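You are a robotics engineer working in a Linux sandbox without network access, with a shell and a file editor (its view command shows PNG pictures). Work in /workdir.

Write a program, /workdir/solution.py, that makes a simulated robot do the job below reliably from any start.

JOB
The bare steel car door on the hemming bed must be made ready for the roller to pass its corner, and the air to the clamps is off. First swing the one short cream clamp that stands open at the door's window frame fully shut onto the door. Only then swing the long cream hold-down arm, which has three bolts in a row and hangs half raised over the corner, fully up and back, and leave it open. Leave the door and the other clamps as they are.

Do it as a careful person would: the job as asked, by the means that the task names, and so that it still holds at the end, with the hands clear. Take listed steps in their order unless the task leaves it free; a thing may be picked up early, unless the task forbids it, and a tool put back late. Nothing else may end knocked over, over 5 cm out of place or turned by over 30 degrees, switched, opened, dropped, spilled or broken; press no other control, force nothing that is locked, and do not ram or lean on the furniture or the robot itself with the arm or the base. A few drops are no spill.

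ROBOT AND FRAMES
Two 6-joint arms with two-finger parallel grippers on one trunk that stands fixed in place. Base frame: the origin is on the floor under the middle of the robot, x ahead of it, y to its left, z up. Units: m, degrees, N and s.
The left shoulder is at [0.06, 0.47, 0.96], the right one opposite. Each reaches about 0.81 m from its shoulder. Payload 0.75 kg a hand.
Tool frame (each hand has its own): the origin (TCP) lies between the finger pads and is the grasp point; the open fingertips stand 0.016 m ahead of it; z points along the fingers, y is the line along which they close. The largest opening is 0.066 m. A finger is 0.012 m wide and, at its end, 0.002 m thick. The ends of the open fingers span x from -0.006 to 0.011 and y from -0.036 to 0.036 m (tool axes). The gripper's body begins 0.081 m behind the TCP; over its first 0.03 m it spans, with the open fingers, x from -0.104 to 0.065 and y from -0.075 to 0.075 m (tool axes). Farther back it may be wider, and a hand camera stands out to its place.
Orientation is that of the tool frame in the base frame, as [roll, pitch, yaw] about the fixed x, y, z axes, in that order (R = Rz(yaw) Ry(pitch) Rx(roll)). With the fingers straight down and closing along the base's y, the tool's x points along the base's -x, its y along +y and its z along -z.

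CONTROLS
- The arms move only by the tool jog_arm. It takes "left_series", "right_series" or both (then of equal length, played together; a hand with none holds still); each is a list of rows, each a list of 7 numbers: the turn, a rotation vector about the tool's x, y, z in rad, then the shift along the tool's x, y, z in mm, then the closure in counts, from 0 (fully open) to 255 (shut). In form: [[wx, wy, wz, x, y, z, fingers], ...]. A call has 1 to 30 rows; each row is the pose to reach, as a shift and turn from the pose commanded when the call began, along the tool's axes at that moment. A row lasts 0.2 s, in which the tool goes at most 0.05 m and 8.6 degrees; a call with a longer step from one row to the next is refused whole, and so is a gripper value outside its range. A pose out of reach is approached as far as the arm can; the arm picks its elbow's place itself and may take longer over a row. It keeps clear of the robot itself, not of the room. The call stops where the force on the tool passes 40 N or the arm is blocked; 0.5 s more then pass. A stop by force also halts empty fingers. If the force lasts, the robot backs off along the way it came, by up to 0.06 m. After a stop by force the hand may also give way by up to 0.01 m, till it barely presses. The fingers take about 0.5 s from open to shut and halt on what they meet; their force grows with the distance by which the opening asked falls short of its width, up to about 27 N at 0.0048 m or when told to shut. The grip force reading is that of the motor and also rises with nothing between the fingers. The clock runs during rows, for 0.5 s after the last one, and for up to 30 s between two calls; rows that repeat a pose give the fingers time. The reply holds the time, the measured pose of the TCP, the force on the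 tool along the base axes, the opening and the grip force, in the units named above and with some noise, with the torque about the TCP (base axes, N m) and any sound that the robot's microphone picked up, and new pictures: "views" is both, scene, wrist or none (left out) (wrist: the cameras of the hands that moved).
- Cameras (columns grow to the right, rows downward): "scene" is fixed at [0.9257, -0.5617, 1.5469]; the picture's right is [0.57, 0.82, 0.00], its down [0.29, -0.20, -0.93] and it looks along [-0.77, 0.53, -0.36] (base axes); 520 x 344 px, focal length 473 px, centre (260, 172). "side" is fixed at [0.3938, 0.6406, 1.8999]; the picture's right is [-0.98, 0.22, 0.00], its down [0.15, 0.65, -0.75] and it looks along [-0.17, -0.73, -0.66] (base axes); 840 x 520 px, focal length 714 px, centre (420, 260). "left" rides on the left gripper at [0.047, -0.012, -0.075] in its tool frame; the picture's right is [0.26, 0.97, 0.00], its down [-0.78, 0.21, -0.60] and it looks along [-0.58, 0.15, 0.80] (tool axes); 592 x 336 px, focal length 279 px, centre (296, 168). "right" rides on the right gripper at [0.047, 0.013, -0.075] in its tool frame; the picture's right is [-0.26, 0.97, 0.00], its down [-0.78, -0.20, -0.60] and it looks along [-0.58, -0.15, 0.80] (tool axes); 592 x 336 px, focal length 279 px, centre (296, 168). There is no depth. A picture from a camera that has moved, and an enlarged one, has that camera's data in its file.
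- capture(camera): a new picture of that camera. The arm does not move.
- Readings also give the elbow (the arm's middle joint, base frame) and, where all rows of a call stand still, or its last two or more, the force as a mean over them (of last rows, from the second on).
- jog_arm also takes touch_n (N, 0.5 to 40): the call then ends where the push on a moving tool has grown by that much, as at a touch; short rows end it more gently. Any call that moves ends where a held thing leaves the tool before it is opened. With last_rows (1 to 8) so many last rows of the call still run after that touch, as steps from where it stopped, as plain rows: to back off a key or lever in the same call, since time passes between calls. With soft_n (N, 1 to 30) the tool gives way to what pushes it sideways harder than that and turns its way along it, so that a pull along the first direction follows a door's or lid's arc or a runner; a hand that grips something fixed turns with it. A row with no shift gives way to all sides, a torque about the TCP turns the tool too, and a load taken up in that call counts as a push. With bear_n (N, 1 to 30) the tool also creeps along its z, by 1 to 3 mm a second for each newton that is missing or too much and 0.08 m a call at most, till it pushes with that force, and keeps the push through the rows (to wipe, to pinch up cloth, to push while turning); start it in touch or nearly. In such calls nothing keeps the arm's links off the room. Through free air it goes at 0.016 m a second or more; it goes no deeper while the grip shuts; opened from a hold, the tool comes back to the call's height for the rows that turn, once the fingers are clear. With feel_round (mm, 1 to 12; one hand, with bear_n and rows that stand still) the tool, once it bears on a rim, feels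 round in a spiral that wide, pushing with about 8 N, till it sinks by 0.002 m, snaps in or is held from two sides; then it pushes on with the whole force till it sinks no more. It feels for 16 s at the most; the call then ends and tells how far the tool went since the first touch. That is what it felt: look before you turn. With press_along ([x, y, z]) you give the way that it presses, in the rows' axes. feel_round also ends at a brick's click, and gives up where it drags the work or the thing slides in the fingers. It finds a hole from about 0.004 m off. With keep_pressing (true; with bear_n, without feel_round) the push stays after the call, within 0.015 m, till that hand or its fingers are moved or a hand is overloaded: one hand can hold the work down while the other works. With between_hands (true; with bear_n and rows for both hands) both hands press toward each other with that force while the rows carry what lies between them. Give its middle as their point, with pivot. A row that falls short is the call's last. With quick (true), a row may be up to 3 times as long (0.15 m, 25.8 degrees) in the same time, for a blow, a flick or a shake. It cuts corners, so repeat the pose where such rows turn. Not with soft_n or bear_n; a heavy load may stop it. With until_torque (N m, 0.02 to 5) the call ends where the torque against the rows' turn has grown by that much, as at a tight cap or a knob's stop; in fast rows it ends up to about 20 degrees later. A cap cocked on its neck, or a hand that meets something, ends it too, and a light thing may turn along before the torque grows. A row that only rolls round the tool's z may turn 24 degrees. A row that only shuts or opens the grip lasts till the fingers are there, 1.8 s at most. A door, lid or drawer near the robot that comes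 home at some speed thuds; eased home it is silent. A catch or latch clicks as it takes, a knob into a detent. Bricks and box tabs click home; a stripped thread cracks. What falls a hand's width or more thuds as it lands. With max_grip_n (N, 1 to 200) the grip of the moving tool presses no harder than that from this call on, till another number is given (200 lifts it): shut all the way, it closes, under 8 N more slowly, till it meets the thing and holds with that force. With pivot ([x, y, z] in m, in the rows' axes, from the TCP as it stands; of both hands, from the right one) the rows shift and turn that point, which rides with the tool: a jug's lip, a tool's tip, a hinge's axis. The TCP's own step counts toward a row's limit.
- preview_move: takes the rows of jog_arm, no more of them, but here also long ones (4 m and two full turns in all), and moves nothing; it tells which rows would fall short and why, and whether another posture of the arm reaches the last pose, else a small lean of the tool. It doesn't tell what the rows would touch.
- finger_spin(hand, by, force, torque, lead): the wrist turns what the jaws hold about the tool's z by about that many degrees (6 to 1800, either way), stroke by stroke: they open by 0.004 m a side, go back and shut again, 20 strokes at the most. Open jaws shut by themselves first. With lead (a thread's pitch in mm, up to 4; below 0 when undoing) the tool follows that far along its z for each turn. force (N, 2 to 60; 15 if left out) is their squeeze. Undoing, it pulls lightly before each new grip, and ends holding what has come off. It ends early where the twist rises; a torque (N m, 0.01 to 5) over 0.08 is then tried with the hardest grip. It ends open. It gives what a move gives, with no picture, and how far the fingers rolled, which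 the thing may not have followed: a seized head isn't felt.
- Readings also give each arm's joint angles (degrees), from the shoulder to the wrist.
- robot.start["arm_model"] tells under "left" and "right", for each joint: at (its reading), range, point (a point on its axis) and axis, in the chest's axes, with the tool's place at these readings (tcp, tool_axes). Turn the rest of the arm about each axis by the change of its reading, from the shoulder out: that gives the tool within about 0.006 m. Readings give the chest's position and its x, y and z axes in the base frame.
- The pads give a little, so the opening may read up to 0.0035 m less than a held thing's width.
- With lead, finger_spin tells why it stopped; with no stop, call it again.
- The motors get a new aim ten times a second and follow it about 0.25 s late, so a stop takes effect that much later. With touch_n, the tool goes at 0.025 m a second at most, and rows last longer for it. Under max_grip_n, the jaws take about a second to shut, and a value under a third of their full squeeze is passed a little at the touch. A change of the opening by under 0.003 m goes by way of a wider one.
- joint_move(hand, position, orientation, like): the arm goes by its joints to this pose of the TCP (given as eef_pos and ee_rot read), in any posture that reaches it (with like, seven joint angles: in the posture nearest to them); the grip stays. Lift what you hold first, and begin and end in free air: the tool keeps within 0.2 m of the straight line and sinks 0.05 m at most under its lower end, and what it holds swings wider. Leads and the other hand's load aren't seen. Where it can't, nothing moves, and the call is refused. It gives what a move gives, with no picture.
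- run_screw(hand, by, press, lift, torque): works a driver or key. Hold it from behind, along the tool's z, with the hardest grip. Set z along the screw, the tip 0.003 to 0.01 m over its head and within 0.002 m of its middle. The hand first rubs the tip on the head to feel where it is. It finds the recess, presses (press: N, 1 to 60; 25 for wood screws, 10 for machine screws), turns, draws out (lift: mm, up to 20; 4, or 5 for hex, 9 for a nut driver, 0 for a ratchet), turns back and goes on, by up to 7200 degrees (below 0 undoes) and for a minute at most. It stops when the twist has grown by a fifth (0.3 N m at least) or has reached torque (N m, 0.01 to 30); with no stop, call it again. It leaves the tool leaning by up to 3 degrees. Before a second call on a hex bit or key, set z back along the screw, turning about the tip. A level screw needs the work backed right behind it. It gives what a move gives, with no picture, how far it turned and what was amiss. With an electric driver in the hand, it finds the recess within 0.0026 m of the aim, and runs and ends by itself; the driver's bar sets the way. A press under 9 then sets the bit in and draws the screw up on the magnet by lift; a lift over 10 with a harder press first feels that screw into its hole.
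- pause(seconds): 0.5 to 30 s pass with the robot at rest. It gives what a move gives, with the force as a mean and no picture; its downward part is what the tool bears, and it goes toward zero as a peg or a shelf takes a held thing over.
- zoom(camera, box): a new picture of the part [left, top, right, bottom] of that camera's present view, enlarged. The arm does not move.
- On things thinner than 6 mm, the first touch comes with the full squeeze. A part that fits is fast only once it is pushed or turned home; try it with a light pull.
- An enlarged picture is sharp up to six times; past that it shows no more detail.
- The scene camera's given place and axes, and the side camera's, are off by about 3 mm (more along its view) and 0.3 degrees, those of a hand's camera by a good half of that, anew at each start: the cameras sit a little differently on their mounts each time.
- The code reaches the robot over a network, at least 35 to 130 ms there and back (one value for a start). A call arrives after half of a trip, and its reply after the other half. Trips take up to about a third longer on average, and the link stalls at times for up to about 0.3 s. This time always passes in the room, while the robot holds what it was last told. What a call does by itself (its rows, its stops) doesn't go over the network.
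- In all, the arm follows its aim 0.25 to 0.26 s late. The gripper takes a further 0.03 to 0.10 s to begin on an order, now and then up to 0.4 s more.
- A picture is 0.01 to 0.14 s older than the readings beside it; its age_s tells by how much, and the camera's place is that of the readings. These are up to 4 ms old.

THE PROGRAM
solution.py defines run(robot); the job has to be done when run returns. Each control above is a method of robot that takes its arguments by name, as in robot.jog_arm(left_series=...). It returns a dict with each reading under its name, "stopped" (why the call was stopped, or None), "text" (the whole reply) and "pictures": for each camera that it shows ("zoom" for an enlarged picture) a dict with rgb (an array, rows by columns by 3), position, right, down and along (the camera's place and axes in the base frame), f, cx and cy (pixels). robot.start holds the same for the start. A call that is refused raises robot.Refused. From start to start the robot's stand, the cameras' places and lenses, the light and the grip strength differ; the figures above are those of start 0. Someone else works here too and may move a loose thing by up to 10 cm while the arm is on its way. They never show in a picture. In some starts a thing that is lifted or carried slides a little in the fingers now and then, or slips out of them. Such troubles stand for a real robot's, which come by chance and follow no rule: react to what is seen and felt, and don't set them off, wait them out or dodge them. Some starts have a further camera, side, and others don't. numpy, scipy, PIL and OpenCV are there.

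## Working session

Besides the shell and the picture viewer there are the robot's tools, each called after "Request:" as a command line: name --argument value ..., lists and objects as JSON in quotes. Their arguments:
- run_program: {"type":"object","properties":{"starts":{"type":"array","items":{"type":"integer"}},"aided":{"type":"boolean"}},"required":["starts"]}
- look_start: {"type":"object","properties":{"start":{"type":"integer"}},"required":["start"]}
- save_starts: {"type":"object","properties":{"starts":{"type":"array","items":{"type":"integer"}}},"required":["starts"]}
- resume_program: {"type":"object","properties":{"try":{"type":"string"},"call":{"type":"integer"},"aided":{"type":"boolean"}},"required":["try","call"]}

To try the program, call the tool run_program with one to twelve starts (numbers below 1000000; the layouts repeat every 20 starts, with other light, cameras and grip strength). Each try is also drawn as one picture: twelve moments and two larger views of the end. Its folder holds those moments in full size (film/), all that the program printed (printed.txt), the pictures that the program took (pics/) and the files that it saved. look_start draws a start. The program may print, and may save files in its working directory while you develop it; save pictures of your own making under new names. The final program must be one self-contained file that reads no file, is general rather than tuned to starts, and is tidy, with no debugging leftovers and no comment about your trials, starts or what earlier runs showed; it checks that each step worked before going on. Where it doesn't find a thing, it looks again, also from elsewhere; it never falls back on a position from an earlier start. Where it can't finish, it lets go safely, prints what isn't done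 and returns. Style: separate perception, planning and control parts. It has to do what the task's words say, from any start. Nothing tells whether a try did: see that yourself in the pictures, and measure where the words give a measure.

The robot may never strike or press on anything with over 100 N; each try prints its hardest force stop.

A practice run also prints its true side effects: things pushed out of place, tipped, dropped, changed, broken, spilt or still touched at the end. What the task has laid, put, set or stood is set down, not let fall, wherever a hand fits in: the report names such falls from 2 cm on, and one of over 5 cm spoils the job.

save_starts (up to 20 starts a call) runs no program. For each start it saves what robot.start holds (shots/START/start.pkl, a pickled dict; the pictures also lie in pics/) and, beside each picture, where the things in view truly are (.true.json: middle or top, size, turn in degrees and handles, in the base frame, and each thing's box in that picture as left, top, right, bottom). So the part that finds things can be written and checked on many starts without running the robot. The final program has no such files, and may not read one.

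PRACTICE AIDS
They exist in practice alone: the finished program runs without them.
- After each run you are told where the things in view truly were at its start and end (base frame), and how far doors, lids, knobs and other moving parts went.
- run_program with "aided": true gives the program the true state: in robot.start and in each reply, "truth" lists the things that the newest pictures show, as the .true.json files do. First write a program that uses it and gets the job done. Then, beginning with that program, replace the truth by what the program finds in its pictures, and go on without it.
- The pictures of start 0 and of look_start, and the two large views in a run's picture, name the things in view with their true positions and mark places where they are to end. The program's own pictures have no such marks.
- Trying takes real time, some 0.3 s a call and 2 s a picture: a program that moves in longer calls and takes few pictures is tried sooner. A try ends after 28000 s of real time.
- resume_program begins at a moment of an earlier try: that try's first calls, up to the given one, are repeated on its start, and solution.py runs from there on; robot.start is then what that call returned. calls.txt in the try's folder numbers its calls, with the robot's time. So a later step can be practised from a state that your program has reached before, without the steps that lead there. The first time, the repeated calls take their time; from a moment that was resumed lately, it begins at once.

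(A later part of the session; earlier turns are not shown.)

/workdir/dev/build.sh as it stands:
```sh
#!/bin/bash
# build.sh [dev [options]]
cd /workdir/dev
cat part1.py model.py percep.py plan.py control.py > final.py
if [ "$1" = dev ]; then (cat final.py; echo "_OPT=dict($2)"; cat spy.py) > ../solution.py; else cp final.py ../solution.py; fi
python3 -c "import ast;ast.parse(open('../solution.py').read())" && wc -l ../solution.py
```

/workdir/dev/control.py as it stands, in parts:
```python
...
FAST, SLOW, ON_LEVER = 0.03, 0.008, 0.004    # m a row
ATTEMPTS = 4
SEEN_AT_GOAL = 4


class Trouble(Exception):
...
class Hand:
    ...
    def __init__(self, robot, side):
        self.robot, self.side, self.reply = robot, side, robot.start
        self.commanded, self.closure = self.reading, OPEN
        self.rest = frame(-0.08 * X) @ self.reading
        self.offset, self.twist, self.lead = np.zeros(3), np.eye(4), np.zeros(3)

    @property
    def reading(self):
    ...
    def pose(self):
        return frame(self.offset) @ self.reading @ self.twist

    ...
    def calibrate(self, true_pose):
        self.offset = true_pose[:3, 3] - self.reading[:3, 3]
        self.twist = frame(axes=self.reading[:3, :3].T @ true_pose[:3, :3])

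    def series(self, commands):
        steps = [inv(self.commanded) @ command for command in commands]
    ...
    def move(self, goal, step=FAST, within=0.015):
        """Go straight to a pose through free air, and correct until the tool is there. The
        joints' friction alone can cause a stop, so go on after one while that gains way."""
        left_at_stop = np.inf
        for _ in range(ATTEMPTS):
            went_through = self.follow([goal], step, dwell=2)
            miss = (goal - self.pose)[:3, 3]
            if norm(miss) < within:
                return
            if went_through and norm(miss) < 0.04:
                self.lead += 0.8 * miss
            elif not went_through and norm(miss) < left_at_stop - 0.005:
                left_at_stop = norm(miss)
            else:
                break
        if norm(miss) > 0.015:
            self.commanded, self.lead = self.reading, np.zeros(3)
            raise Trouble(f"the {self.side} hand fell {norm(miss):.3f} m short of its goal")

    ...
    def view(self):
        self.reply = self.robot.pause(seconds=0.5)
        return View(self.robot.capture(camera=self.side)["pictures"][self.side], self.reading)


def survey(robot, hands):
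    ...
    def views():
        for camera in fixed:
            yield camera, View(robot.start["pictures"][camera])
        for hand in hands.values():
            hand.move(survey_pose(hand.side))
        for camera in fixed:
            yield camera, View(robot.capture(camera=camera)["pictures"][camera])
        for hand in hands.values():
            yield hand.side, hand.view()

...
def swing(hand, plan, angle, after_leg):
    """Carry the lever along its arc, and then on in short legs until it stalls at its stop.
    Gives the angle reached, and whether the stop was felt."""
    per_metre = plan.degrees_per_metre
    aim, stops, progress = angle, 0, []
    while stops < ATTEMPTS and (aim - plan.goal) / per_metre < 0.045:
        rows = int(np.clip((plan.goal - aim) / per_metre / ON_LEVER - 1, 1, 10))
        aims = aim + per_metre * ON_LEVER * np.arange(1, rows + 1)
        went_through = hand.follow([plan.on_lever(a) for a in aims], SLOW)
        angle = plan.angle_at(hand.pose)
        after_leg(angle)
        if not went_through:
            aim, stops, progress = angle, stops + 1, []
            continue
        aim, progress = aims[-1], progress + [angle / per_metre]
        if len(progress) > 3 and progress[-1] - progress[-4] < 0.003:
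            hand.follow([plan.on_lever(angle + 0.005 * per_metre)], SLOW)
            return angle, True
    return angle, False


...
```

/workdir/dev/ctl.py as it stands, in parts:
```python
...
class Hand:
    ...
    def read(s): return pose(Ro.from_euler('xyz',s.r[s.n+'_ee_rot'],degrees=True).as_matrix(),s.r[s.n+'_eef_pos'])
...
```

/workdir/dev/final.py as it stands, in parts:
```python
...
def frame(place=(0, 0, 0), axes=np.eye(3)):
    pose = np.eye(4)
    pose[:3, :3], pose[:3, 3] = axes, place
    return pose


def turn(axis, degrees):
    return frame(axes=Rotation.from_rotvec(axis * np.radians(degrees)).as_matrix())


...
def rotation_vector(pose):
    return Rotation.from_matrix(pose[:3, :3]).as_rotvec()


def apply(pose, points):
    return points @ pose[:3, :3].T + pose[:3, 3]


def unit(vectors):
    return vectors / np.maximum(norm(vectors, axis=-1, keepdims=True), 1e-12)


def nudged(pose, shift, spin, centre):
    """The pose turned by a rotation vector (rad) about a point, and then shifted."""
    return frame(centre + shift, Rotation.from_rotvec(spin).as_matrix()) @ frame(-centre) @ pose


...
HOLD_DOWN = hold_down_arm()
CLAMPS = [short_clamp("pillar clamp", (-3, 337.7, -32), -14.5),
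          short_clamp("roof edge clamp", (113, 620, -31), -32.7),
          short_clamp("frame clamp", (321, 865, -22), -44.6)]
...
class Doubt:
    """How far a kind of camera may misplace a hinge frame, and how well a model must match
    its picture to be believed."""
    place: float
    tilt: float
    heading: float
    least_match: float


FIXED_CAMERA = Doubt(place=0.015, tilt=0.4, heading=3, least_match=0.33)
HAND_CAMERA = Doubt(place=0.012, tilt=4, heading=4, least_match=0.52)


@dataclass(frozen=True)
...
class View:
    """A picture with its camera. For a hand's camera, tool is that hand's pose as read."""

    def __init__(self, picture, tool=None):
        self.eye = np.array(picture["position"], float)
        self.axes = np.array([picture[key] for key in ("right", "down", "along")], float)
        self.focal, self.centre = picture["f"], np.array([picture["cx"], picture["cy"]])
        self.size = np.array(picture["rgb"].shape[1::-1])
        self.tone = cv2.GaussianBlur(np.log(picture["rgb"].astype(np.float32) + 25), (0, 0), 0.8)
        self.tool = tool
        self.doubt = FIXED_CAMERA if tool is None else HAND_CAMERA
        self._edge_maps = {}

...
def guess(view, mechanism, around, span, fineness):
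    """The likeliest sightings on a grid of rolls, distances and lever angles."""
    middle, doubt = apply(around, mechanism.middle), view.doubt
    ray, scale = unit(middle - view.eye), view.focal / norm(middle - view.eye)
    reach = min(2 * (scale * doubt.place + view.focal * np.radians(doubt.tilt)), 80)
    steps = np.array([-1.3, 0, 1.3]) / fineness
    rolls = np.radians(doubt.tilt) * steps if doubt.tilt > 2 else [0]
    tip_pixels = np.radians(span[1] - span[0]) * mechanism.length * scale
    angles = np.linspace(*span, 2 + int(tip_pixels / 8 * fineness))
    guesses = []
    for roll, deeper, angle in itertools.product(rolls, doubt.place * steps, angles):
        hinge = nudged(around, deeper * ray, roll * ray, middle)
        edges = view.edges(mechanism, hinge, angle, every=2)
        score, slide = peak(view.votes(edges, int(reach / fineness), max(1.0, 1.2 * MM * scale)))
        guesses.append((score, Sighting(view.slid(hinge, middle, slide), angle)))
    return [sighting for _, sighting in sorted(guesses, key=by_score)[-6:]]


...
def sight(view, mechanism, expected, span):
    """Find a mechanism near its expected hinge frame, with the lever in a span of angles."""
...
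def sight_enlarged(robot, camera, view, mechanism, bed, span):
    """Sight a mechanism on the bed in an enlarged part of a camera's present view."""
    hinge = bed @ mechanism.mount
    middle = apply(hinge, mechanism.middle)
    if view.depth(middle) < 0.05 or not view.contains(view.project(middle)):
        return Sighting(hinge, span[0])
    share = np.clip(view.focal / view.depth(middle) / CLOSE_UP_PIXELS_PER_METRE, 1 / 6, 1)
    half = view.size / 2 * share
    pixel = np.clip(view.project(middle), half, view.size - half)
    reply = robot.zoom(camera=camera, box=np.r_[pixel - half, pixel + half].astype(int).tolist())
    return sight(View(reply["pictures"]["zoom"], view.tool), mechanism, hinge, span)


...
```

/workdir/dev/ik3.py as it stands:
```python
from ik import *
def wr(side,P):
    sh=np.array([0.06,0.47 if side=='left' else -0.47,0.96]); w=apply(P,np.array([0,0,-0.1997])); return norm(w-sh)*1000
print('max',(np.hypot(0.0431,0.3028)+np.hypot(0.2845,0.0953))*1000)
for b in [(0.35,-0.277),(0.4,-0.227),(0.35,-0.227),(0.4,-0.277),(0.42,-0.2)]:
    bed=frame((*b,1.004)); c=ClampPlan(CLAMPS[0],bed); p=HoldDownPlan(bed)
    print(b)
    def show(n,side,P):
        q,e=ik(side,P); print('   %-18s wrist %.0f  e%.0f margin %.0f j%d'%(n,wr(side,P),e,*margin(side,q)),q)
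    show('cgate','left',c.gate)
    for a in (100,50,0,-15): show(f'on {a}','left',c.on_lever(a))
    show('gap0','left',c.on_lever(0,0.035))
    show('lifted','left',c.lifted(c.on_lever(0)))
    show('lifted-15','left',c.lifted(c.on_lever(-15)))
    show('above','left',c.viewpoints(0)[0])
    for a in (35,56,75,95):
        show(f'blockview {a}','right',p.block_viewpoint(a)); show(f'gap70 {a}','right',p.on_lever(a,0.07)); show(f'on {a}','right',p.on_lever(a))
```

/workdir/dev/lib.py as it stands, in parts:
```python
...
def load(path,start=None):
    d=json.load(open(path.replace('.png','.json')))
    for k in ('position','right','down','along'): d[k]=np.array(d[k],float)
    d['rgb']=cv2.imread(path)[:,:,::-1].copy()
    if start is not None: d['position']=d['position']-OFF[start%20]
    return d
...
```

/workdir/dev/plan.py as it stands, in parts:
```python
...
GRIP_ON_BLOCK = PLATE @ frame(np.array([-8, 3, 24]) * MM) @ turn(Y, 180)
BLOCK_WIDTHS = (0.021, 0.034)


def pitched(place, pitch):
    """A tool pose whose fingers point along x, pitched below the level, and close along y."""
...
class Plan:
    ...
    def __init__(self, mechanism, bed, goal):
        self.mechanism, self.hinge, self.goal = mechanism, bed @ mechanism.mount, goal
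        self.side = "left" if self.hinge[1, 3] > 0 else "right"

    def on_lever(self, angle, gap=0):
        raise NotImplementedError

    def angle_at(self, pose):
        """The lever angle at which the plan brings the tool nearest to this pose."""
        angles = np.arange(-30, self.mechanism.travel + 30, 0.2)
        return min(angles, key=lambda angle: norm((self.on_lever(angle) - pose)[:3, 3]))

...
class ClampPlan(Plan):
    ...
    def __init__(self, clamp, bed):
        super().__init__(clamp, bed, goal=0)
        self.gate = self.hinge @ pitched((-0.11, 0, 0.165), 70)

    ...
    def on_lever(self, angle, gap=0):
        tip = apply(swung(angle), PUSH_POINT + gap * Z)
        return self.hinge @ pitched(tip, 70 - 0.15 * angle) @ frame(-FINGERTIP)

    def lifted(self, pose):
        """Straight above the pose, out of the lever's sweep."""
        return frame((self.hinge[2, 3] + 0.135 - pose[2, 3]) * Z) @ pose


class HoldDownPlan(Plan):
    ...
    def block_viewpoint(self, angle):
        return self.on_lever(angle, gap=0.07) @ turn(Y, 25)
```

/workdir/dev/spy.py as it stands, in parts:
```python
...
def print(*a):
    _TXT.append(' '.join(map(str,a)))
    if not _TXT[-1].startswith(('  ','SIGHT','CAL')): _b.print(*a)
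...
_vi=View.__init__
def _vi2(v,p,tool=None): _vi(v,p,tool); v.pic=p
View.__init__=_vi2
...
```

```bash
cd /workdir/dev; cp percep.py percep_v2.py; cp plan.py plan_v2.py; cp control.py control_v2.py; python3 - <<'E'
def sub(f,a,b):
    s=open(f).read(); assert s.count(a)==1,(f,a,s.count(a)); open(f,'w').write(s.replace(a,b))
# perception
sub('percep.py','''    heading: float
    least_match: float

''','''    heading: float
    least_match: float
    distances_tried: int = 3

''')
sub('percep.py','''HAND_CAMERA = Doubt(place=0.012, tilt=4, heading=4, least_match=0.52)
''','''HAND_CAMERA = Doubt(place=0.012, tilt=4, heading=4, least_match=0.52)
UNGUIDED_HAND_CAMERA = Doubt(place=0.045, tilt=4, heading=7, least_match=0.56, distances_tried=9)
''')
sub('percep.py','''    def __init__(self, picture, tool=None):''','''    def __init__(self, picture, doubt=FIXED_CAMERA, tool=None):''')
sub('percep.py','''        self.tool = tool
        self.doubt = FIXED_CAMERA if tool is None else HAND_CAMERA
''','''        self.doubt, self.tool = doubt, tool
''')
sub('percep.py','''np.radians(doubt.tilt)), 80)
    steps = np.array([-1.3, 0, 1.3]) / fineness
    rolls = np.radians(doubt.tilt) * steps if doubt.tilt > 2 else [0]
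''','''np.radians(doubt.tilt)), 120)
    spread = 1.3 / fineness
    distances = doubt.place * np.linspace(-spread, spread, doubt.distances_tried)
    rolls = np.radians(doubt.tilt) * np.array([-spread, 0, spread]) if doubt.tilt > 2 else [0]
''')
sub('percep.py','itertools.product(rolls, doubt.place * steps, angles)','itertools.product(rolls, distances, angles)')
sub('percep.py','''    return sight(View(reply["pictures"]["zoom"], view.tool), mechanism, hinge, span)''','''    return sight(View(reply["pictures"]["zoom"], view.doubt, view.tool), mechanism, hinge, span)''')
# planning
sub('plan.py','''BLOCK_WIDTHS = (0.021, 0.034)
''','''BLOCK_WIDTHS = (0.021, 0.034)
SHOULDERS = {"left": np.array([0.06, 0.47, 0.96]), "right": np.array([0.06, -0.47, 0.96])}
WRIST, EASY_REACH = -0.2 * Z, 0.565
''')
sub('plan.py','''    def angle_at(self, pose):''','''    def eased(self, pose):
        """The pose, leaned about its TCP just so far that the arm needn't stretch."""
        place, shoulder = pose[:3, 3], SHOULDERS[self.side]
        axis = unit(np.cross(shoulder - place, pose[:3, 2]))
        leaned = [nudged(pose, 0, lean * axis, place) for lean in np.radians(np.arange(25))]
        return min(leaned, key=lambda p: max(norm(apply(p, WRIST) - shoulder), EASY_REACH))

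    def angle_at(self, pose):''')
sub('plan.py','''        return frame((self.hinge[2, 3] + 0.135 - pose[2, 3]) * Z) @ pose''','''        return self.eased(frame((self.hinge[2, 3] + 0.145 - pose[2, 3]) * Z) @ pose)''')
sub('plan.py','''        return self.on_lever(angle, gap=0.07) @ turn(Y, 25)''','''        return self.eased(self.on_lever(angle, gap=0.07) @ turn(Y, 25))''')
# control
sub('control.py','''        self.offset, self.twist, self.lead = np.zeros(3), np.eye(4), np.zeros(3)
''','''        self.offset, self.twist, self.lead = np.zeros(3), np.eye(4), np.zeros(3)
        self.doubt = HAND_CAMERA
''')
sub('control.py','''@ true_pose[:3, :3])
''','''@ true_pose[:3, :3])
        self.doubt = HAND_CAMERA
''')
sub('control.py','''        joints' friction alone can cause a stop, so go on after one while that gains way."""''','''        joints' friction alone can cause a stop, so creep on after one while that gains way."""''')
sub('control.py','''                left_at_stop = norm(miss)
''','''                left_at_stop, step = norm(miss), SLOW
''')
sub('control.py','''        return View(self.robot.capture(camera=self.side)["pictures"][self.side], self.reading)''','''        picture = self.robot.capture(camera=self.side)["pictures"][self.side]
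        return View(picture, self.doubt, self.reading)''')
sub('control.py','''        for hand in hands.values():
            yield hand.side, hand.view()
''','''        hand_views = [(hand.side, hand.view()) for hand in hands.values()]
        for hand in hands.values():
            hand.doubt = UNGUIDED_HAND_CAMERA
        yield from hand_views
''')
sub('control.py','''    while stops < ATTEMPTS and (aim - plan.goal) / per_metre < 0.045:''','''    while stops < ATTEMPTS and (angle - plan.goal) / per_metre < MOST_OVERRUN:''')
sub('control.py','''SEEN_AT_GOAL = 4
''','''SEEN_AT_GOAL = 4
MOST_OVERRUN = 0.025
''')
sub('spy.py','def _vi2(v,p,tool=None): _vi(v,p,tool); v.pic=p','def _vi2(v,p,*a): _vi(v,p,*a); v.pic=p')
E
./build.sh dev "nofixed=1,faults=1"; OMP_NUM_THREADS=1 python3 ik3.py | grep -E "^\(|lifted|blockview"
cat > t8.py <<'E'
import sys,pickle,time; sys.path.insert(0,'.')
from final import *
np.set_printoptions(precision=1,suppress=True,linewidth=200)
M={m.name:m for m in CLAMPS+[HOLD_DOWN]}
for r in sys.argv[1:]:
    for l in pickle.load(open(f'../runs/{r}/log.pkl','rb')):
        if l[0]!='sight' or l[3] is None or l[2]['f']>300: continue
        _,n,pic,tool,exp,span,h,a,m,ev,now,piv=l
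        t=time.time(); s=sight(View(pic,UNGUIDED_HAND_CAMERA,tool),M[n],exp,span)
        print(r,n,'was %.1f ev %.0f'%(a,ev),'now %.1f ev %.0f'%(s.angle,s.evidence),s.trusted,'true',now,piv,s.hinge[:3,3]*1000,np.degrees(rotation_vector(s.hinge@inv(exp))),'%.1fs'%(time.time()-t))
E
OMP_NUM_THREADS=1 python3 t8.py 012_start0 012_start1 012_start2
```

```text
929 ../solution.py
(0.35, -0.277)
   lifted             wrist 565  e0 margin 48 j1 [ 55.   22.4  -0.   53.7 -14.   75.6  39.2]
   lifted-15          wrist 563  e0 margin 48 j1 [ 54.3  21.9   0.   54.6 -12.5  73.8  38.6]
   blockview 35       wrist 562  e0 margin 12 j5 [ 73.4  22.5   0.   54.8 -67.  114.3  29.6]
   blockview 56       wrist 539  e0 margin 18 j5 [ 66.9   4.2  -0.   65.4 -53.  108.2  39.3]
   blockview 75       wrist 495  e0 margin 32 j5 [ 56.  -15.2   0.   81.5 -39.5  94.1  44.5]
   blockview 95       wrist 440  e0 margin 52 j5 [ 29.  -32.5   0.   98.2 -13.6  74.4  34. ]
(0.4, -0.227)
   lifted             wrist 562  e0 margin 49 j1 [ 46.9  21.4   0.   55.  -11.4  74.6  31.5]
   lifted-15          wrist 565  e0 margin 48 j1 [ 46.2  22.2   0.   53.7 -10.1  75.   30.7]
   blockview 35       wrist 563  e0 margin 29 j5 [ 71.9  25.6  -0.   54.4 -72.   96.9  30. ]
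   blockview 56       wrist 564  e0 margin 25 j5 [ 64.6  14.1   0.   54.1 -55.4 100.7  36.2]
   blockview 75       wrist 534  e0 margin 33 j5 [ 53.6  -1.8  -0.   67.4 -38.6  93.3  42.3]
   blockview 95       wrist 469  e0 margin 54 j5 [ 33.8 -20.5  -0.   89.7 -17.1  72.2  39.4]
(0.35, -0.227)
   lifted             wrist 563  e0 margin 41 j5 [ 51.3  20.2   0.   54.5 -12.1  85.1  35.3]
   lifted-15          wrist 562  e0 margin 42 j5 [ 50.6  19.9  -0.   55.2 -10.8  83.5  34.7]
   blockview 35       wrist 562  e0 margin 21 j5 [ 77.3  24.6  -0.   55.  -71.4 104.8  31.6]
   blockview 56       wrist 563  e0 margin 17 j5 [ 70.4  12.7  -0.   54.8 -55.4 109.3  39.1]
   blockview 75       wrist 519  e0 margin 29 j5 [ 61.4  -7.1  -0.   73.4 -41.3  97.4  48.3]
   blockview 95       wrist 451  e0 margin 50 j5 [ 42.2 -27.5  -0.   94.9 -22.   76.4  46.4]
(0.4, -0.277)
   lifted             wrist 562  e0 margin 47 j1 [ 50.6  23.4  -0.   55.2 -13.4  64.3  35.8]
   lifted-15          wrist 564  e0 margin 46 j1 [ 49.9  24.   -0.   54.1 -11.9  64.4  34.9]
   blockview 35       wrist 564  e0 margin 20 j5 [ 68.4  23.6  -0.   54.2 -68.1 105.8  27.5]
   blockview 56       wrist 554  e0 margin 22 j5 [ 60.1   9.2   0.   58.7 -52.1 104.1  33.9]
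   blockview 75       wrist 512  e0 margin 37 j5 [ 47.6  -9.4  -0.   75.8 -36.3  89.3  38.5]
   blockview 95       wrist 458  e0 margin 55 j5 [ 22.3 -24.7  -0.   92.9  -9.3  70.6  28.2]
(0.42, -0.2)
   lifted             wrist 562  e0 margin 49 j1 [ 43.   21.1  -0.   55.2 -10.1  75.   27.7]
   lifted-15          wrist 564  e0 margin 48 j1 [42.4 21.9 -0.  53.8 -8.9 75.5 27. ]
   blockview 35       wrist 577  e0 margin 33 j5 [ 70.9  30.8   0.   46.7 -72.8  92.8  27.4]
   blockview 56       wrist 562  e0 margin 34 j5 [ 64.7  15.3  -0.   55.3 -57.5  91.8  37.9]
   blockview 75       wrist 555  e0 margin 31 j5 [ 53.6   5.5  -0.   58.3 -38.7  94.8  41.2]
   blockview 95       wrist 486  e0 margin 54 j5 [ 36.3 -14.7   0.   84.6 -18.7  72.3  42. ]
012_start0 pillar clamp was 20.7 ev 88 now 101.0 ev 162 True true 100.0 [0.347, 0.06, 0.972] [345.1  43.2 970.6] [  1.6   0.4 -11.3] 11.9s
012_start0 pillar clamp was 24.8 ev 75 now 100.9 ev 155 True true 100.0 [0.347, 0.06, 0.972] [344.4  44.6 971. ] [  2.    0.2 -11.2] 9.1s
012_start0 pillar clamp was 5.3 ev 74 now 99.2 ev 119 True true 100.0 [0.347, 0.06, 0.972] [344.7  43.2 968.6] [ 0.7 -1.4 -8.6] 5.7s
012_start0 roof edge clamp was 4.3 ev 88 now -3.7 ev 83 False true None None [408.8 307.  910.5] [ 2.2 -1.8 -4.1] 7.3s
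012_start0 frame clamp was -5.5 ev 72 now 1.6 ev 78 True true None None [543.4 622.9 950.8] [-0.7 -0.3 -7.2] 8.3s
012_start1 pillar clamp was 99.8 ev 128 now 99.2 ev 137 True true 100.0 [0.397, 0.11, 0.972] [401.2 112.2 970. ] [ 2.8 -1.4 -0.1] 7.1s
012_start2 pillar clamp was 106.0 ev 142 now 99.7 ev 171 True true 100.0 [0.347, 0.11, 0.972] [336.3 114.1 963.4] [-1.1  3.1  4.3] 7.9s
```

```bash
cd /workdir/dev; ./build.sh dev "faults=1"
```

```text
929 ../solution.py
```

Request:
run_program --starts '[0,1,2]' --aided true

```text
start 0: the program ran to its end; ended at 69 s after 42 calls; force stops 4, the hardest at 40 N; side effects: none; picture: runs/013_start0/film.png
truly, at the start (base frame, m): pillar clamp middle [0.334, 0.064, 1.01], turned to 100.0 degrees (shut 0.0, open 100.0); long hold-down arm middle [0.396, -0.248, 1.138], turned to 56.0 degrees (shut 0.0, open 95.0); roof edge clamp middle [0.496, 0.322, 0.979], turned to -0.2 degrees (shut 0.0, open 100.0); left guide roller middle [0.15, 0.775, 0.993], turned to -0.0 degrees (shut 0.0, open 360.0); left guide roller middle [0.09, 0.75, 0.982], turned to 0.0 degrees (shut 0.0, open 360.0); left guide roller middle [0.03, 0.744, 0.974], turned to 0.0 degrees (shut 0.0, open 360.0); frame clamp middle [0.699, 0.56, 0.988], turned to -0.2 degrees (shut 0.0, open 100.0)
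truly, at the end (base frame, m): pillar clamp middle [0.348, 0.06, 1.012], turned to 78.9 degrees (shut 0.0, open 100.0); long hold-down arm middle [0.396, -0.248, 1.138], turned to 55.7 degrees (shut 0.0, open 95.0); roof edge clamp middle [0.496, 0.322, 0.979], turned to -0.1 degrees (shut 0.0, open 100.0); left guide roller middle [0.09, 0.75, 0.982], turned to 0.0 degrees (shut 0.0, open 360.0); left guide roller middle [0.15, 0.775, 0.993], turned to -0.0 degrees (shut 0.0, open 360.0); left guide roller middle [0.03, 0.744, 0.974], turned to 0.0 degrees (shut 0.0, open 360.0); left guide roller middle [-0.03, 0.737, 0.962], turned to 0.0 degrees (shut 0.0, open 360.0)
truly, parts that move: pillar clamp turns from 0 (shut) to 100 (open) degrees: 100 at the start, 74.4 to 100 on the way, 78.9 at the end; long hold-down arm turns from 0 (shut) to 95 (open) degrees: 56 at the start, 55.7 to 56 on the way, 55.7 at the end; roof edge clamp turns from 0 (shut) to 100 (open) degrees: -0.2 at the start, -0.2 to -0.1 on the way, -0.1 at the end; left guide roller turns from 0 (shut) to 360 (open) degrees: -0 at the start, -0 to -0 on the way, -0 at the end; left guide roller turns from 0 (shut) to 360 (open) degrees: 0 at the start, 0 to 0 on the way, 0 at the end; left guide roller turns from 0 (shut) to 360 (open) degrees: 0 at the start, 0 to 0 on the way, 0 at the end; frame clamp turns from 0 (shut) to 100 (open) degrees: -0.2 at the start, -0.2 to -0.2 on the way, -0.2 at the end; left guide roller turns from 0 (shut) to 360 (open) degrees: 0 at the start, 0 to 0 on the way, 0 at the end
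FAULT lateral miss
Trouble at the pillar clamp: the left hand fell 0.053 m short of its goal.
Not done: shutting the open clamp and swinging the hold-down arm back (the left hand's camera doesn't find the pillar clamp).
SUM stops [('left', '_follow2'), ('left', '_follow2'), ('left', '_follow2'), ('left', '_follow2')] Fmax {'left': 28, 'right': 0} sights l56/0.68 p100/0.82 r-1/0.79 p100/0.75 p96/0.40 p54/0.29 p85/0.45 p92/0.35 p88/0.45

start 1: the program ran to its end; ended at 70 s after 43 calls; force stops 6, the hardest at 40 N; side effects: none; picture: runs/013_start1/film.png
truly, at the start (base frame, m): pillar clamp middle [0.384, 0.114, 1.01], turned to 100.0 degrees (shut 0.0, open 100.0); long hold-down arm middle [0.446, -0.198, 1.138], turned to 56.0 degrees (shut 0.0, open 95.0); roof edge clamp middle [0.546, 0.372, 0.979], turned to -0.2 degrees (shut 0.0, open 100.0); left guide roller middle [0.08, 0.794, 0.974], turned to 0.0 degrees (shut 0.0, open 360.0); right guide roller middle [0.12, -0.83, 0.987], turned to -0.0 degrees (shut 0.0, open 360.0)
truly, at the end (base frame, m): pillar clamp middle [0.409, 0.107, 1.01], turned to 61.7 degrees (shut 0.0, open 100.0); long hold-down arm middle [0.446, -0.197, 1.138], turned to 55.5 degrees (shut 0.0, open 95.0); roof edge clamp middle [0.546, 0.372, 0.979], turned to -0.1 degrees (shut 0.0, open 100.0); left guide roller middle [0.08, 0.794, 0.974], turned to 0.0 degrees (shut 0.0, open 360.0); right guide roller middle [0.12, -0.83, 0.987], turned to -0.0 degrees (shut 0.0, open 360.0); left guide roller middle [0.02, 0.787, 0.962], turned to 0.0 degrees (shut 0.0, open 360.0)
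truly, parts that move: pillar clamp turns from 0 (shut) to 100 (open) degrees: 100 at the start, 54.5 to 100 on the way, 61.7 at the end; long hold-down arm turns from 0 (shut) to 95 (open) degrees: 56 at the start, 55.5 to 56 on the way, 55.5 at the end; roof edge clamp turns from 0 (shut) to 100 (open) degrees: -0.2 at the start, -0.2 to -0.1 on the way, -0.1 at the end; left guide roller turns from 0 (shut) to 360 (open) degrees: 0 at the start, 0 to 0 on the way, 0 at the end; right guide roller turns from 0 (shut) to 360 (open) degrees: -0 at the start, -0 to -0 on the way, -0 at the end; left guide roller turns from 0 (shut) to 360 (open) degrees: 0 at the start, 0 to 0 on the way, 0 at the end; left guide roller turns from 0 (shut) to 360 (open) degrees: 0 at the start, 0 to 0 on the way, 0 at the end
FAULT lateral miss
Trouble at the pillar clamp: the left hand fell 0.054 m short of its goal.
Not done: shutting the open clamp and swinging the hold-down arm back (the left hand's camera doesn't find the pillar clamp).
SUM stops [('left', '_follow2'), ('left', '_follow2'), ('left', '_follow2'), ('left', '_follow2'), ('left', '_follow2'), ('left', '_follow2')] Fmax {'left': 23, 'right': 0} sights l56/0.70 p99/0.77 r-0/0.78 p99/0.67 p89/0.48 p49/0.45 p33/0.41 p36/0.44 p85/0.36

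start 2: the program ran to its end; ended at 171 s after 102 calls; force stops 0; side effects: none; picture: runs/013_start2/film.png
truly, at the start (base frame, m): pillar clamp middle [0.334, 0.114, 1.01], turned to 100.0 degrees (shut 0.0, open 100.0); long hold-down arm middle [0.396, -0.198, 1.138], turned to 56.0 degrees (shut 0.0, open 95.0); roof edge clamp middle [0.496, 0.372, 0.979], turned to -0.2 degrees (shut 0.0, open 100.0); left guide roller middle [0.15, 0.825, 0.993], turned to -0.0 degrees (shut 0.0, open 360.0); left guide roller middle [0.09, 0.8, 0.982], turned to 0.0 degrees (shut 0.0, open 360.0)
truly, at the end (base frame, m): pillar clamp middle [0.385, 0.1, 0.978], turned to 0.1 degrees (shut 0.0, open 100.0); long hold-down arm middle [0.396, -0.289, 1.126], turned to 95.0 degrees (shut 0.0, open 95.0); roof edge clamp middle [0.496, 0.372, 0.979], turned to -0.1 degrees (shut 0.0, open 100.0); left guide roller middle [0.09, 0.8, 0.982], turned to 0.0 degrees (shut 0.0, open 360.0); left guide roller middle [0.15, 0.825, 0.993], turned to -0.0 degrees (shut 0.0, open 360.0); left guide roller middle [0.03, 0.794, 0.974], turned to 0.0 degrees (shut 0.0, open 360.0); left guide roller middle [-0.03, 0.787, 0.962], turned to 0.0 degrees (shut 0.0, open 360.0)
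truly, parts that move: pillar clamp turns from 0 (shut) to 100 (open) degrees: 100 at the start, 0.1 to 100 on the way, 0.1 at the end; long hold-down arm turns from 0 (shut) to 95 (open) degrees: 56 at the start, 55.6 to 95 on the way, 95 at the end; roof edge clamp turns from 0 (shut) to 100 (open) degrees: -0.2 at the start, -0.2 to -0.1 on the way, -0.1 at the end; left guide roller turns from 0 (shut) to 360 (open) degrees: -0 at the start, -0 to -0 on the way, -0 at the end; left guide roller turns from 0 (shut) to 360 (open) degrees: 0 at the start, 0 to 0 on the way, 0 at the end; left guide roller turns from 0 (shut) to 360 (open) degrees: 0 at the start, 0 to 0 on the way, 0 at the end; left guide roller turns from 0 (shut) to 360 (open) degrees: 0 at the start, 0 to 0 on the way, 0 at the end; hinge side clamp turns from 0 (shut) to 100 (open) degrees: 0.3 at the start, 0.3 to 0.3 on the way, 0.3 at the end
FAULT lateral miss
FAULT stop
FAULT slip
Trouble at the long hold-down arm: the fingers aren't on the block at 75 degrees.
Done: the clamp is shut, the hold-down arm is open and the hands are clear.
SUM stops [('right', 'swing')] Fmax {'left': 29, 'right': 28} sights l56/0.68 p99/0.79 r0/0.80 p100/0.77 p34/0.34 p101/0.72 p-1/0.67 l56/0.69 l56/0.67 l71/0.69 l71/0.67 l96/0.65
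```

```bash
cd /workdir/runs; for s in 0 1; do echo == $s; cat 013_start$s/trace.txt | cut -c1-330; echo; done
```

```text
== 0
SIGHT long h fixed ang 56.3 true 56.0 m 0.68 ev 213 OK hinge [ 352.5 -273.2 1005.7] moved [  9.7 -11.9   7.7] [ 0.  -0.   0.4] 1.2s
SIGHT pillar fixed ang 99.7 true 100.0 m 0.82 ev 172 OK hinge [350.5  63.3 975.4] moved [ 3.5 -1.1  1.8] [ 0.  -0.  -0.3] 1.1s
SIGHT roof e fixed ang -0.5 true None m 0.79 ev 151 OK hinge [466.2 347.6 976. ] moved [5.3 0.  1.3] [ 0.  -0.1  0.1] 0.9s
  l follow<_follow2<move         n15 t 16.4 at [ 239.9   93.4 1135.6] err [-0.4  2.2 -3.1] [ 0.9 -0.  -0.1] F 19 [ -3.9  15.7 -10.5] w65.7 
  l follow<_follow2<move         n4  t 17.9 at [ 236.8   88.7 1070.2] err [  1.4  -3.7 -13.5] [2.2 0.3 0.1] F 20 [  6.1 -18.2   6.7] w65.7 
SIGHT pillar hand ang 100.4 true 100.0 m 0.75 ev 160 OK hinge [346.1  47.9 970.6] moved [ -0.9 -16.6  -3.1] [ 1.6 -0.5 -5.8] 1.7s
CAL left [-2.   8.   3.1] [-0.4  0.3 -6. ]
FAULT lateral miss
  l follow<_follow2<move         n5  t 22.3 at [ 270.1   52.  1049. ] err [0.3 0.5 1.2] [0.2 0.1 0.1] F 7 [-0.1 -1.8  6.8] w65.7 
  l grip<push_clamp<push_clamp   n3  t 25.3 at [ 269.7   51.5 1046.7] err [-0.1 -0.  -1.1] [ 0.4 -0.2 -0. ] F 8 [-2.1  7.2  0.4] w0.2 
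  l follow<_follow2<move         n5  t 26.9 at [ 287.8   48.5 1048.1] err [-1.1  1.7 -3.3] [ 1.  -0.2 -0. ] F 18 [-6.  15.8 -4.7] w0.2 
  l follow<_follow2<swing        n12 t 29.9 at [ 331.    28.9 1059.7] err [-10.8  -4.6  -2.8] [ 0.3  0.3 -0.6] F 21 [-12.5  15.2  -7. ] w0.2 
      angle 77.6 off [ 0.1 -7.1 -2.6]
  l follow<_follow2<swing        n10 t 32.5 at [ 363.4   17.7 1058.6] err [-17.1 -11.2   8.1] [-1.3 -0.3 -1.4] F 20 [-17.3  10.5   0.4] w0.2 
      angle 52.6 off [  0.4 -10.1   1.1]
  l follow<_follow2<swing        n11 t 35.3 at [ 387.    10.5 1054.5] err [-22.  -18.6  33. ] [-4.1 -2.3 -2.6] F 22 [-16.1   3.6  13.8] w0.2 
      angle 36.4 off [  5.6 -11.3   7.5]
  l follow<_follow2<swing        n3  t 36.5 at [ 388.5    8.1 1054.5] err [-25.8 -27.8  40.2] [-4.8 -3.1 -3.5] F 3 [-0.4  0.6 -2.8] w0.2 stopped in row 3 (left hand): the force on the tool passed its limit at 40 N (the readings are from after the stop); the commanded pose is now the measured one
      angle 35.4 off [  6.5 -13.3   8.4]
  l follow<_follow2<swing        n15 t 37.7 at [ 386.1    8.8 1056.2] err [-30.3 -36.2  41.5] [-5.3 -3.6 -3.6] F 22 [-9.9 16.6 -9.6] w0.2 stopped in row 3 (left hand): the force on the tool passed its limit at 40 N (the readings are from after the stop); the commanded pose is now the measured one
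      angle 37.2 off [  6.  -13.2   8.6]
  l follow<_follow2<swing        n16 t 39.0 at [ 383.9   10.7 1059.5] err [-33.8 -43.5  42.6] [-5.7 -4.  -3.9] F 24 [-11.7  19.   -9.6] w0.2 stopped in row 4 (left hand): the force on the tool passed its limit at 40 N (the readings are from after the stop); the commanded pose is now the measured one
      angle 39.8 off [  6.3 -11.9   9.9]
  l follow<_follow2<swing        n17 t 40.2 at [ 381.6   12.2 1061. ] err [-36.6 -50.4  40.9] [-6.3 -4.3 -4.2] F 18 [-7.8 14.5 -8.1] w0.2 stopped in row 4 (left hand): the force on the tool passed its limit at 40 N (the readings are from after the stop); the commanded pose is now the measured one
      angle 41.8 off [  6.1 -11.    9.9]
  l follow<_follow2<move         n8  t 42.4 at [ 399.    60.4 1102.8] err [  4.2  -4.7 -12.8] [1.  0.6 0.1] F 23 [ 12.4 -18.7   5.5] w0.2 
Trouble at the pillar clamp: the left hand fell 0.053 m short of its goal.
  l follow<_follow2<move         n8  t 44.7 at [ 231.2   61.4 1083.7] err [-0.4  0.3  3.1] [-0.1 -0.8 -0.2] F 21 [  7.3 -19.6   4.9] w0.2 
SIGHT pillar hand ang 95.8 true 78.9 m 0.40 ev 65 NO hinge [322.1  34.1 929.9] moved [-19.2   8.9 -41.2] [ 6.3  6.4 -1.7] 1.5s
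  l follow<_follow2<move         n3  t 48.6 at [ 241.5   60.8 1058.6] err [0.2 2.1 3. ] [ 0.2 -0.4 -0.1] F 12 [  5.3 -10.6  -0.4] w0.2 
SIGHT pillar hand ang 54.0 true 78.9 m 0.29 ev 47 NO hinge [325.8  57.4 941. ] moved [-15.5  30.9 -29.9] [2.5 6.6 8.3] 1.6s
  l follow<_follow2<move         n4  t 52.7 at [ 226.8   95.8 1101. ] err [-2.4  3.2  0.4] [ 0.5 -0.6 -0.3] F 8 [ 0.  -0.7 -8.3] w0.2 
SIGHT pillar hand ang 85.4 true 78.9 m 0.45 ev 64 NO hinge [300.5  39.1 908.2] moved [-37.3  14.2 -61.9] [ 7.7  9.  -3.2] 1.4s
  l follow<_follow2<move         n5  t 56.8 at [ 213.1   42.8 1116. ] err [-1.5  8.4 15.4] [-1.4 -1.  -0.3] F 24 [ -4.   18.9 -13.4] w0.2 
  l follow<_follow2<move         n3  t 58.0 at [ 213.9   35.5 1108.3] err [-1.9  7.7 20. ] [-1.8 -1.1 -0.2] F 8 [ 1.1 -3.   7.5] w0.2 
SIGHT pillar hand ang 92.0 true 78.9 m 0.35 ev 64 NO hinge [305.3  52.9 937.5] moved [-39.2  29.4 -34.8] [ 2.9 10.1  4.5] 1.4s
  l follow<_follow2<move         n5  t 62.1 at [ 292.1   45.2 1109.4] err [-3.8  6.6 16.1] [-1.3 -1.2  0. ] F 28 [-11.4  21.5 -14. ] w0.2 
SIGHT pillar hand ang 87.8 true 78.9 m 0.45 ev 131 NO hinge [351.7  51.1 971.4] moved [ 8.6 21.5  0.4] [ 2.5 -2.3  0.6] 1.4s
  l follow<_follow2<move         n16 t 68.7 at [ 217.6  438.7 1147.8] err [-0.   6.4  4.7] [-1.8 -0.5  0.2] F 11 [ 8.6 -3.1  6.3] w0.2 
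Not done: shutting the open clamp and swinging the hold-down arm back (the left hand's camera doesn't find the pillar clamp).

== 1
SIGHT long h fixed ang 56.1 true 56.0 m 0.70 ev 265 OK hinge [ 397.7 -226.7 1004.8] moved [-3.2  2.7 -3.7] [0.  0.1 0.2] 1.3s
SIGHT pillar fixed ang 99.0 true 100.0 m 0.77 ev 189 OK hinge [397.  109.9 974.9] moved [ 3.6 -1.1  1.9] [ 0. -0. -0.] 1.0s
SIGHT roof e fixed ang -0.1 true None m 0.78 ev 169 OK hinge [514.7 390.3 977.1] moved [ 6.3 -3.4  3.3] [-0.   0.   0.3] 0.9s
  l follow<_follow2<move         n14 t 16.0 at [ 285.9  140.7 1134.4] err [-1.   2.6 -3.4] [0.7 0.  0.1] F 15 [-5.7 11.3 -8.2] w65.8 
  l follow<_follow2<move         n4  t 17.4 at [ 282.6  136.  1072.4] err [  0.6  -3.4 -10.4] [ 1.6  0.5 -0.1] F 18 [  7.5 -15.    6.9] w65.8 
SIGHT pillar hand ang 99.1 true 100.0 m 0.67 ev 143 OK hinge [401.9 111.1 971.3] moved [ 8.4  0.1 -1.6] [ 2.4 -1.6 -2.3] 1.7s
CAL left [-6.5 -0.5  3.8] [ 1.9  1.  -3. ]
FAULT lateral miss
  l follow<_follow2<move         n5  t 21.8 at [ 322.2  107.  1049.9] err [-0.1  0.5  2.2] [ 0.4 -0.2  0.2] F 8 [ 1.2 -1.9  7.8] w65.8 
  l grip<push_clamp<push_clamp   n3  t 25.0 at [ 322.   106.3 1047.4] err [-0.3 -0.2 -0.3] [ 0.4 -0.1  0.2] F 6 [ 1.6 -3.   5.5] w0.0 
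  l follow<_follow2<move         n5  t 26.6 at [ 339.1  103.  1048.4] err [-2.3  1.3 -2.5] [ 0.8 -0.1  0.3] F 15 [-6.8 12.2 -4.1] w0.0 
  l follow<_follow2<swing        n12 t 29.5 at [ 385.5   83.3 1057.4] err [-9.  -4.8 -3.3] [ 0.2  0.2 -0.6] F 19 [-14.   11.9  -6.2] w0.0 
      angle 75.0 off [ 0.2 -6.9 -3.5]
  l follow<_follow2<swing        n10 t 32.1 at [ 418.3   70.9 1052. ] err [-14.5 -12.5   4. ] [-0.8 -0.1 -1.2] F 19 [-16.8   8.9  -2.1] w0.0 
      angle 48.2 off [ -0.8 -10.8  -1.5]
  l follow<_follow2<swing        n11 t 35.0 at [ 441.6   63.7 1028.8] err [-19.2 -20.3  10.4] [-1.7 -0.7 -2.2] F 17 [-16.3   0.    5.4] w0.0 
      angle 22.4 off [ -4.3 -12.   -3.5]
  l follow<_follow2<swing        n3  t 36.2 at [ 443.7   62.3 1026.1] err [-22.4 -29.1  15. ] [-2.8 -0.9 -3.3] F 18 [-15.2  -7.5   6.6] w0.0 
      angle 19.6 off [ -4.3 -12.9  -3.2]
  l follow<_follow2<swing        n2  t 37.4 at [ 442.3   60.7 1024.5] err [-27.4 -39.1  17.1] [-3.1 -1.3 -4.4] F 3 [-1.7  0.8 -1.7] w0.0 stopped in row 2 (left hand): the force on the tool passed its limit at 40 N (the readings are from after the stop); the commanded pose is now the measured one
      angle 19.0 off [ -5.7 -14.8  -4.2]
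  l follow<_follow2<swing        n11 t 38.8 at [ 441.    60.9 1024.7] err [-29.9 -49.3  13.5] [-3.4 -1.6 -5.6] F 10 [-6.1  6.1 -4.5] w0.0 stopped in row 4 (left hand): the force on the tool passed its limit at 40 N (the readings are from after the stop); the commanded pose is now the measured one
      angle 19.8 off [ -6.4 -14.9  -4.8]
  l follow<_follow2<swing        n13 t 40.2 at [ 439.2   61.  1025.7] err [-33.9 -59.4  13.5] [-3.6 -2.1 -6.6] F 16 [-9.2 10.3 -7.4] w0.0 stopped in row 5 (left hand): the force on the tool passed its limit at 40 N (the readings are from after the stop); the commanded pose is now the measured one
      angle 21.4 off [ -6.8 -15.3  -5.6]
  l follow<_follow2<swing        n15 t 41.7 at [ 437.3   61.6 1026.7] err [-39.1 -69.   16.2] [-3.9 -2.6 -7.5] F 13 [-8.1  8.8 -5.9] w0.0 stopped in row 5 (left hand): the force on the tool passed its limit at 40 N (the readings are from after the stop); the commanded pose is now the measured one
      angle 23.0 off [ -7.4 -15.1  -6.2]
  l follow<_follow2<move         n10 t 43.8 at [ 428.6   77.2 1063.6] err [-26.5 -54.1 -50.4] [ 0.2  4.3 -3.1] F 13 [ 5.7 -8.5  7.6] w0.0 stopped in row 8 (left hand): the force on the tool passed its limit at 40 N (the readings are from after the stop); the commanded pose is now the measured one
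  l follow<_follow2<move         n12 t 46.0 at [ 427.1   78.1 1064. ] err [-28.  -53.2 -50. ] [-0.   4.7 -4.2] F 6 [-3.3  4.1 -3. ] w0.0 stopped in row 9 (left hand): the force on the tool passed its limit at 40 N (the readings are from after the stop); the commanded pose is now the measured one
Trouble at the pillar clamp: the left hand fell 0.054 m short of its goal.
  l follow<_follow2<move         n8  t 48.3 at [ 284.   115.6 1073.7] err [ 1.3 -1.  -5.3] [ 0.8 -0.2 -0. ] F 17 [  7.2 -13.9   5.5] w0.0 
SIGHT pillar hand ang 88.9 true 61.7 m 0.48 ev 31 NO hinge [ 438.4  105.8 1012.2] moved [42.4 17.5 41.2] [  4.  -11.2   6.9] 1.5s
  l follow<_follow2<move         n3  t 52.1 at [ 294.3  113.7 1048.7] err [ 2.  -0.5 -5.3] [ 1.1 -0.2  0.3] F 16 [  5.9 -13.6   4.9] w0.0 
SIGHT pillar hand ang 49.3 true 61.7 m 0.45 ev 29 NO hinge [426.5 108.7 998.7] moved [31.  20.3 28. ] [ 6.3 -8.5  5.7] 1.5s
  l follow<_follow2<move         n4  t 56.1 at [ 276.9  147.9 1091. ] err [-3.5 -0.3 -8. ] [ 1.2 -0.3  0.3] F 8 [ 0.1 -1.1 -8.2] w0.0 
SIGHT pillar hand ang 33.1 true 61.7 m 0.41 ev 42 NO hinge [384.6 161.2 947.1] moved [-10.4  72.6 -22.6] [11.5  4.6  7.7] 1.3s
  l follow<_follow2<move         n4  t 60.0 at [ 264.3   93.4 1101.7] err [-1.3  3.4  2.7] [-0.  -0.8  0.3] F 18 [-4.7 14.  -9.7] w0.0 
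SIGHT pillar hand ang 36.2 true 61.7 m 0.44 ev 33 NO hinge [397.6  95.2 966.1] moved [-0.1  6.7 -6.5] [-1.   1.1  0.6] 1.3s
  l follow<_follow2<move         n5  t 64.0 at [ 344.1  102.4 1109.6] err [-1.5  1.8  5.6] [-0.1 -0.8  0.4] F 23 [-12.4  15.8 -12.1] w0.0 
SIGHT pillar hand ang 84.8 true 61.7 m 0.36 ev 104 NO hinge [403.8 114.4 970.6] moved [ 6.5 23.4  0.6] [ 2.  -0.9  0.3] 1.7s
  l follow<_follow2<move         n15 t 70.3 at [ 219.1  450.8 1157.3] err [-1.8  2.9  3.3] [-0.6 -0.6  0.2] F 6 [ 3.7 -3.6  2.1] w0.0 
Not done: shutting the open clamp and swinging the hold-down arm back (the left hand's camera doesn't find the pillar clamp).
```

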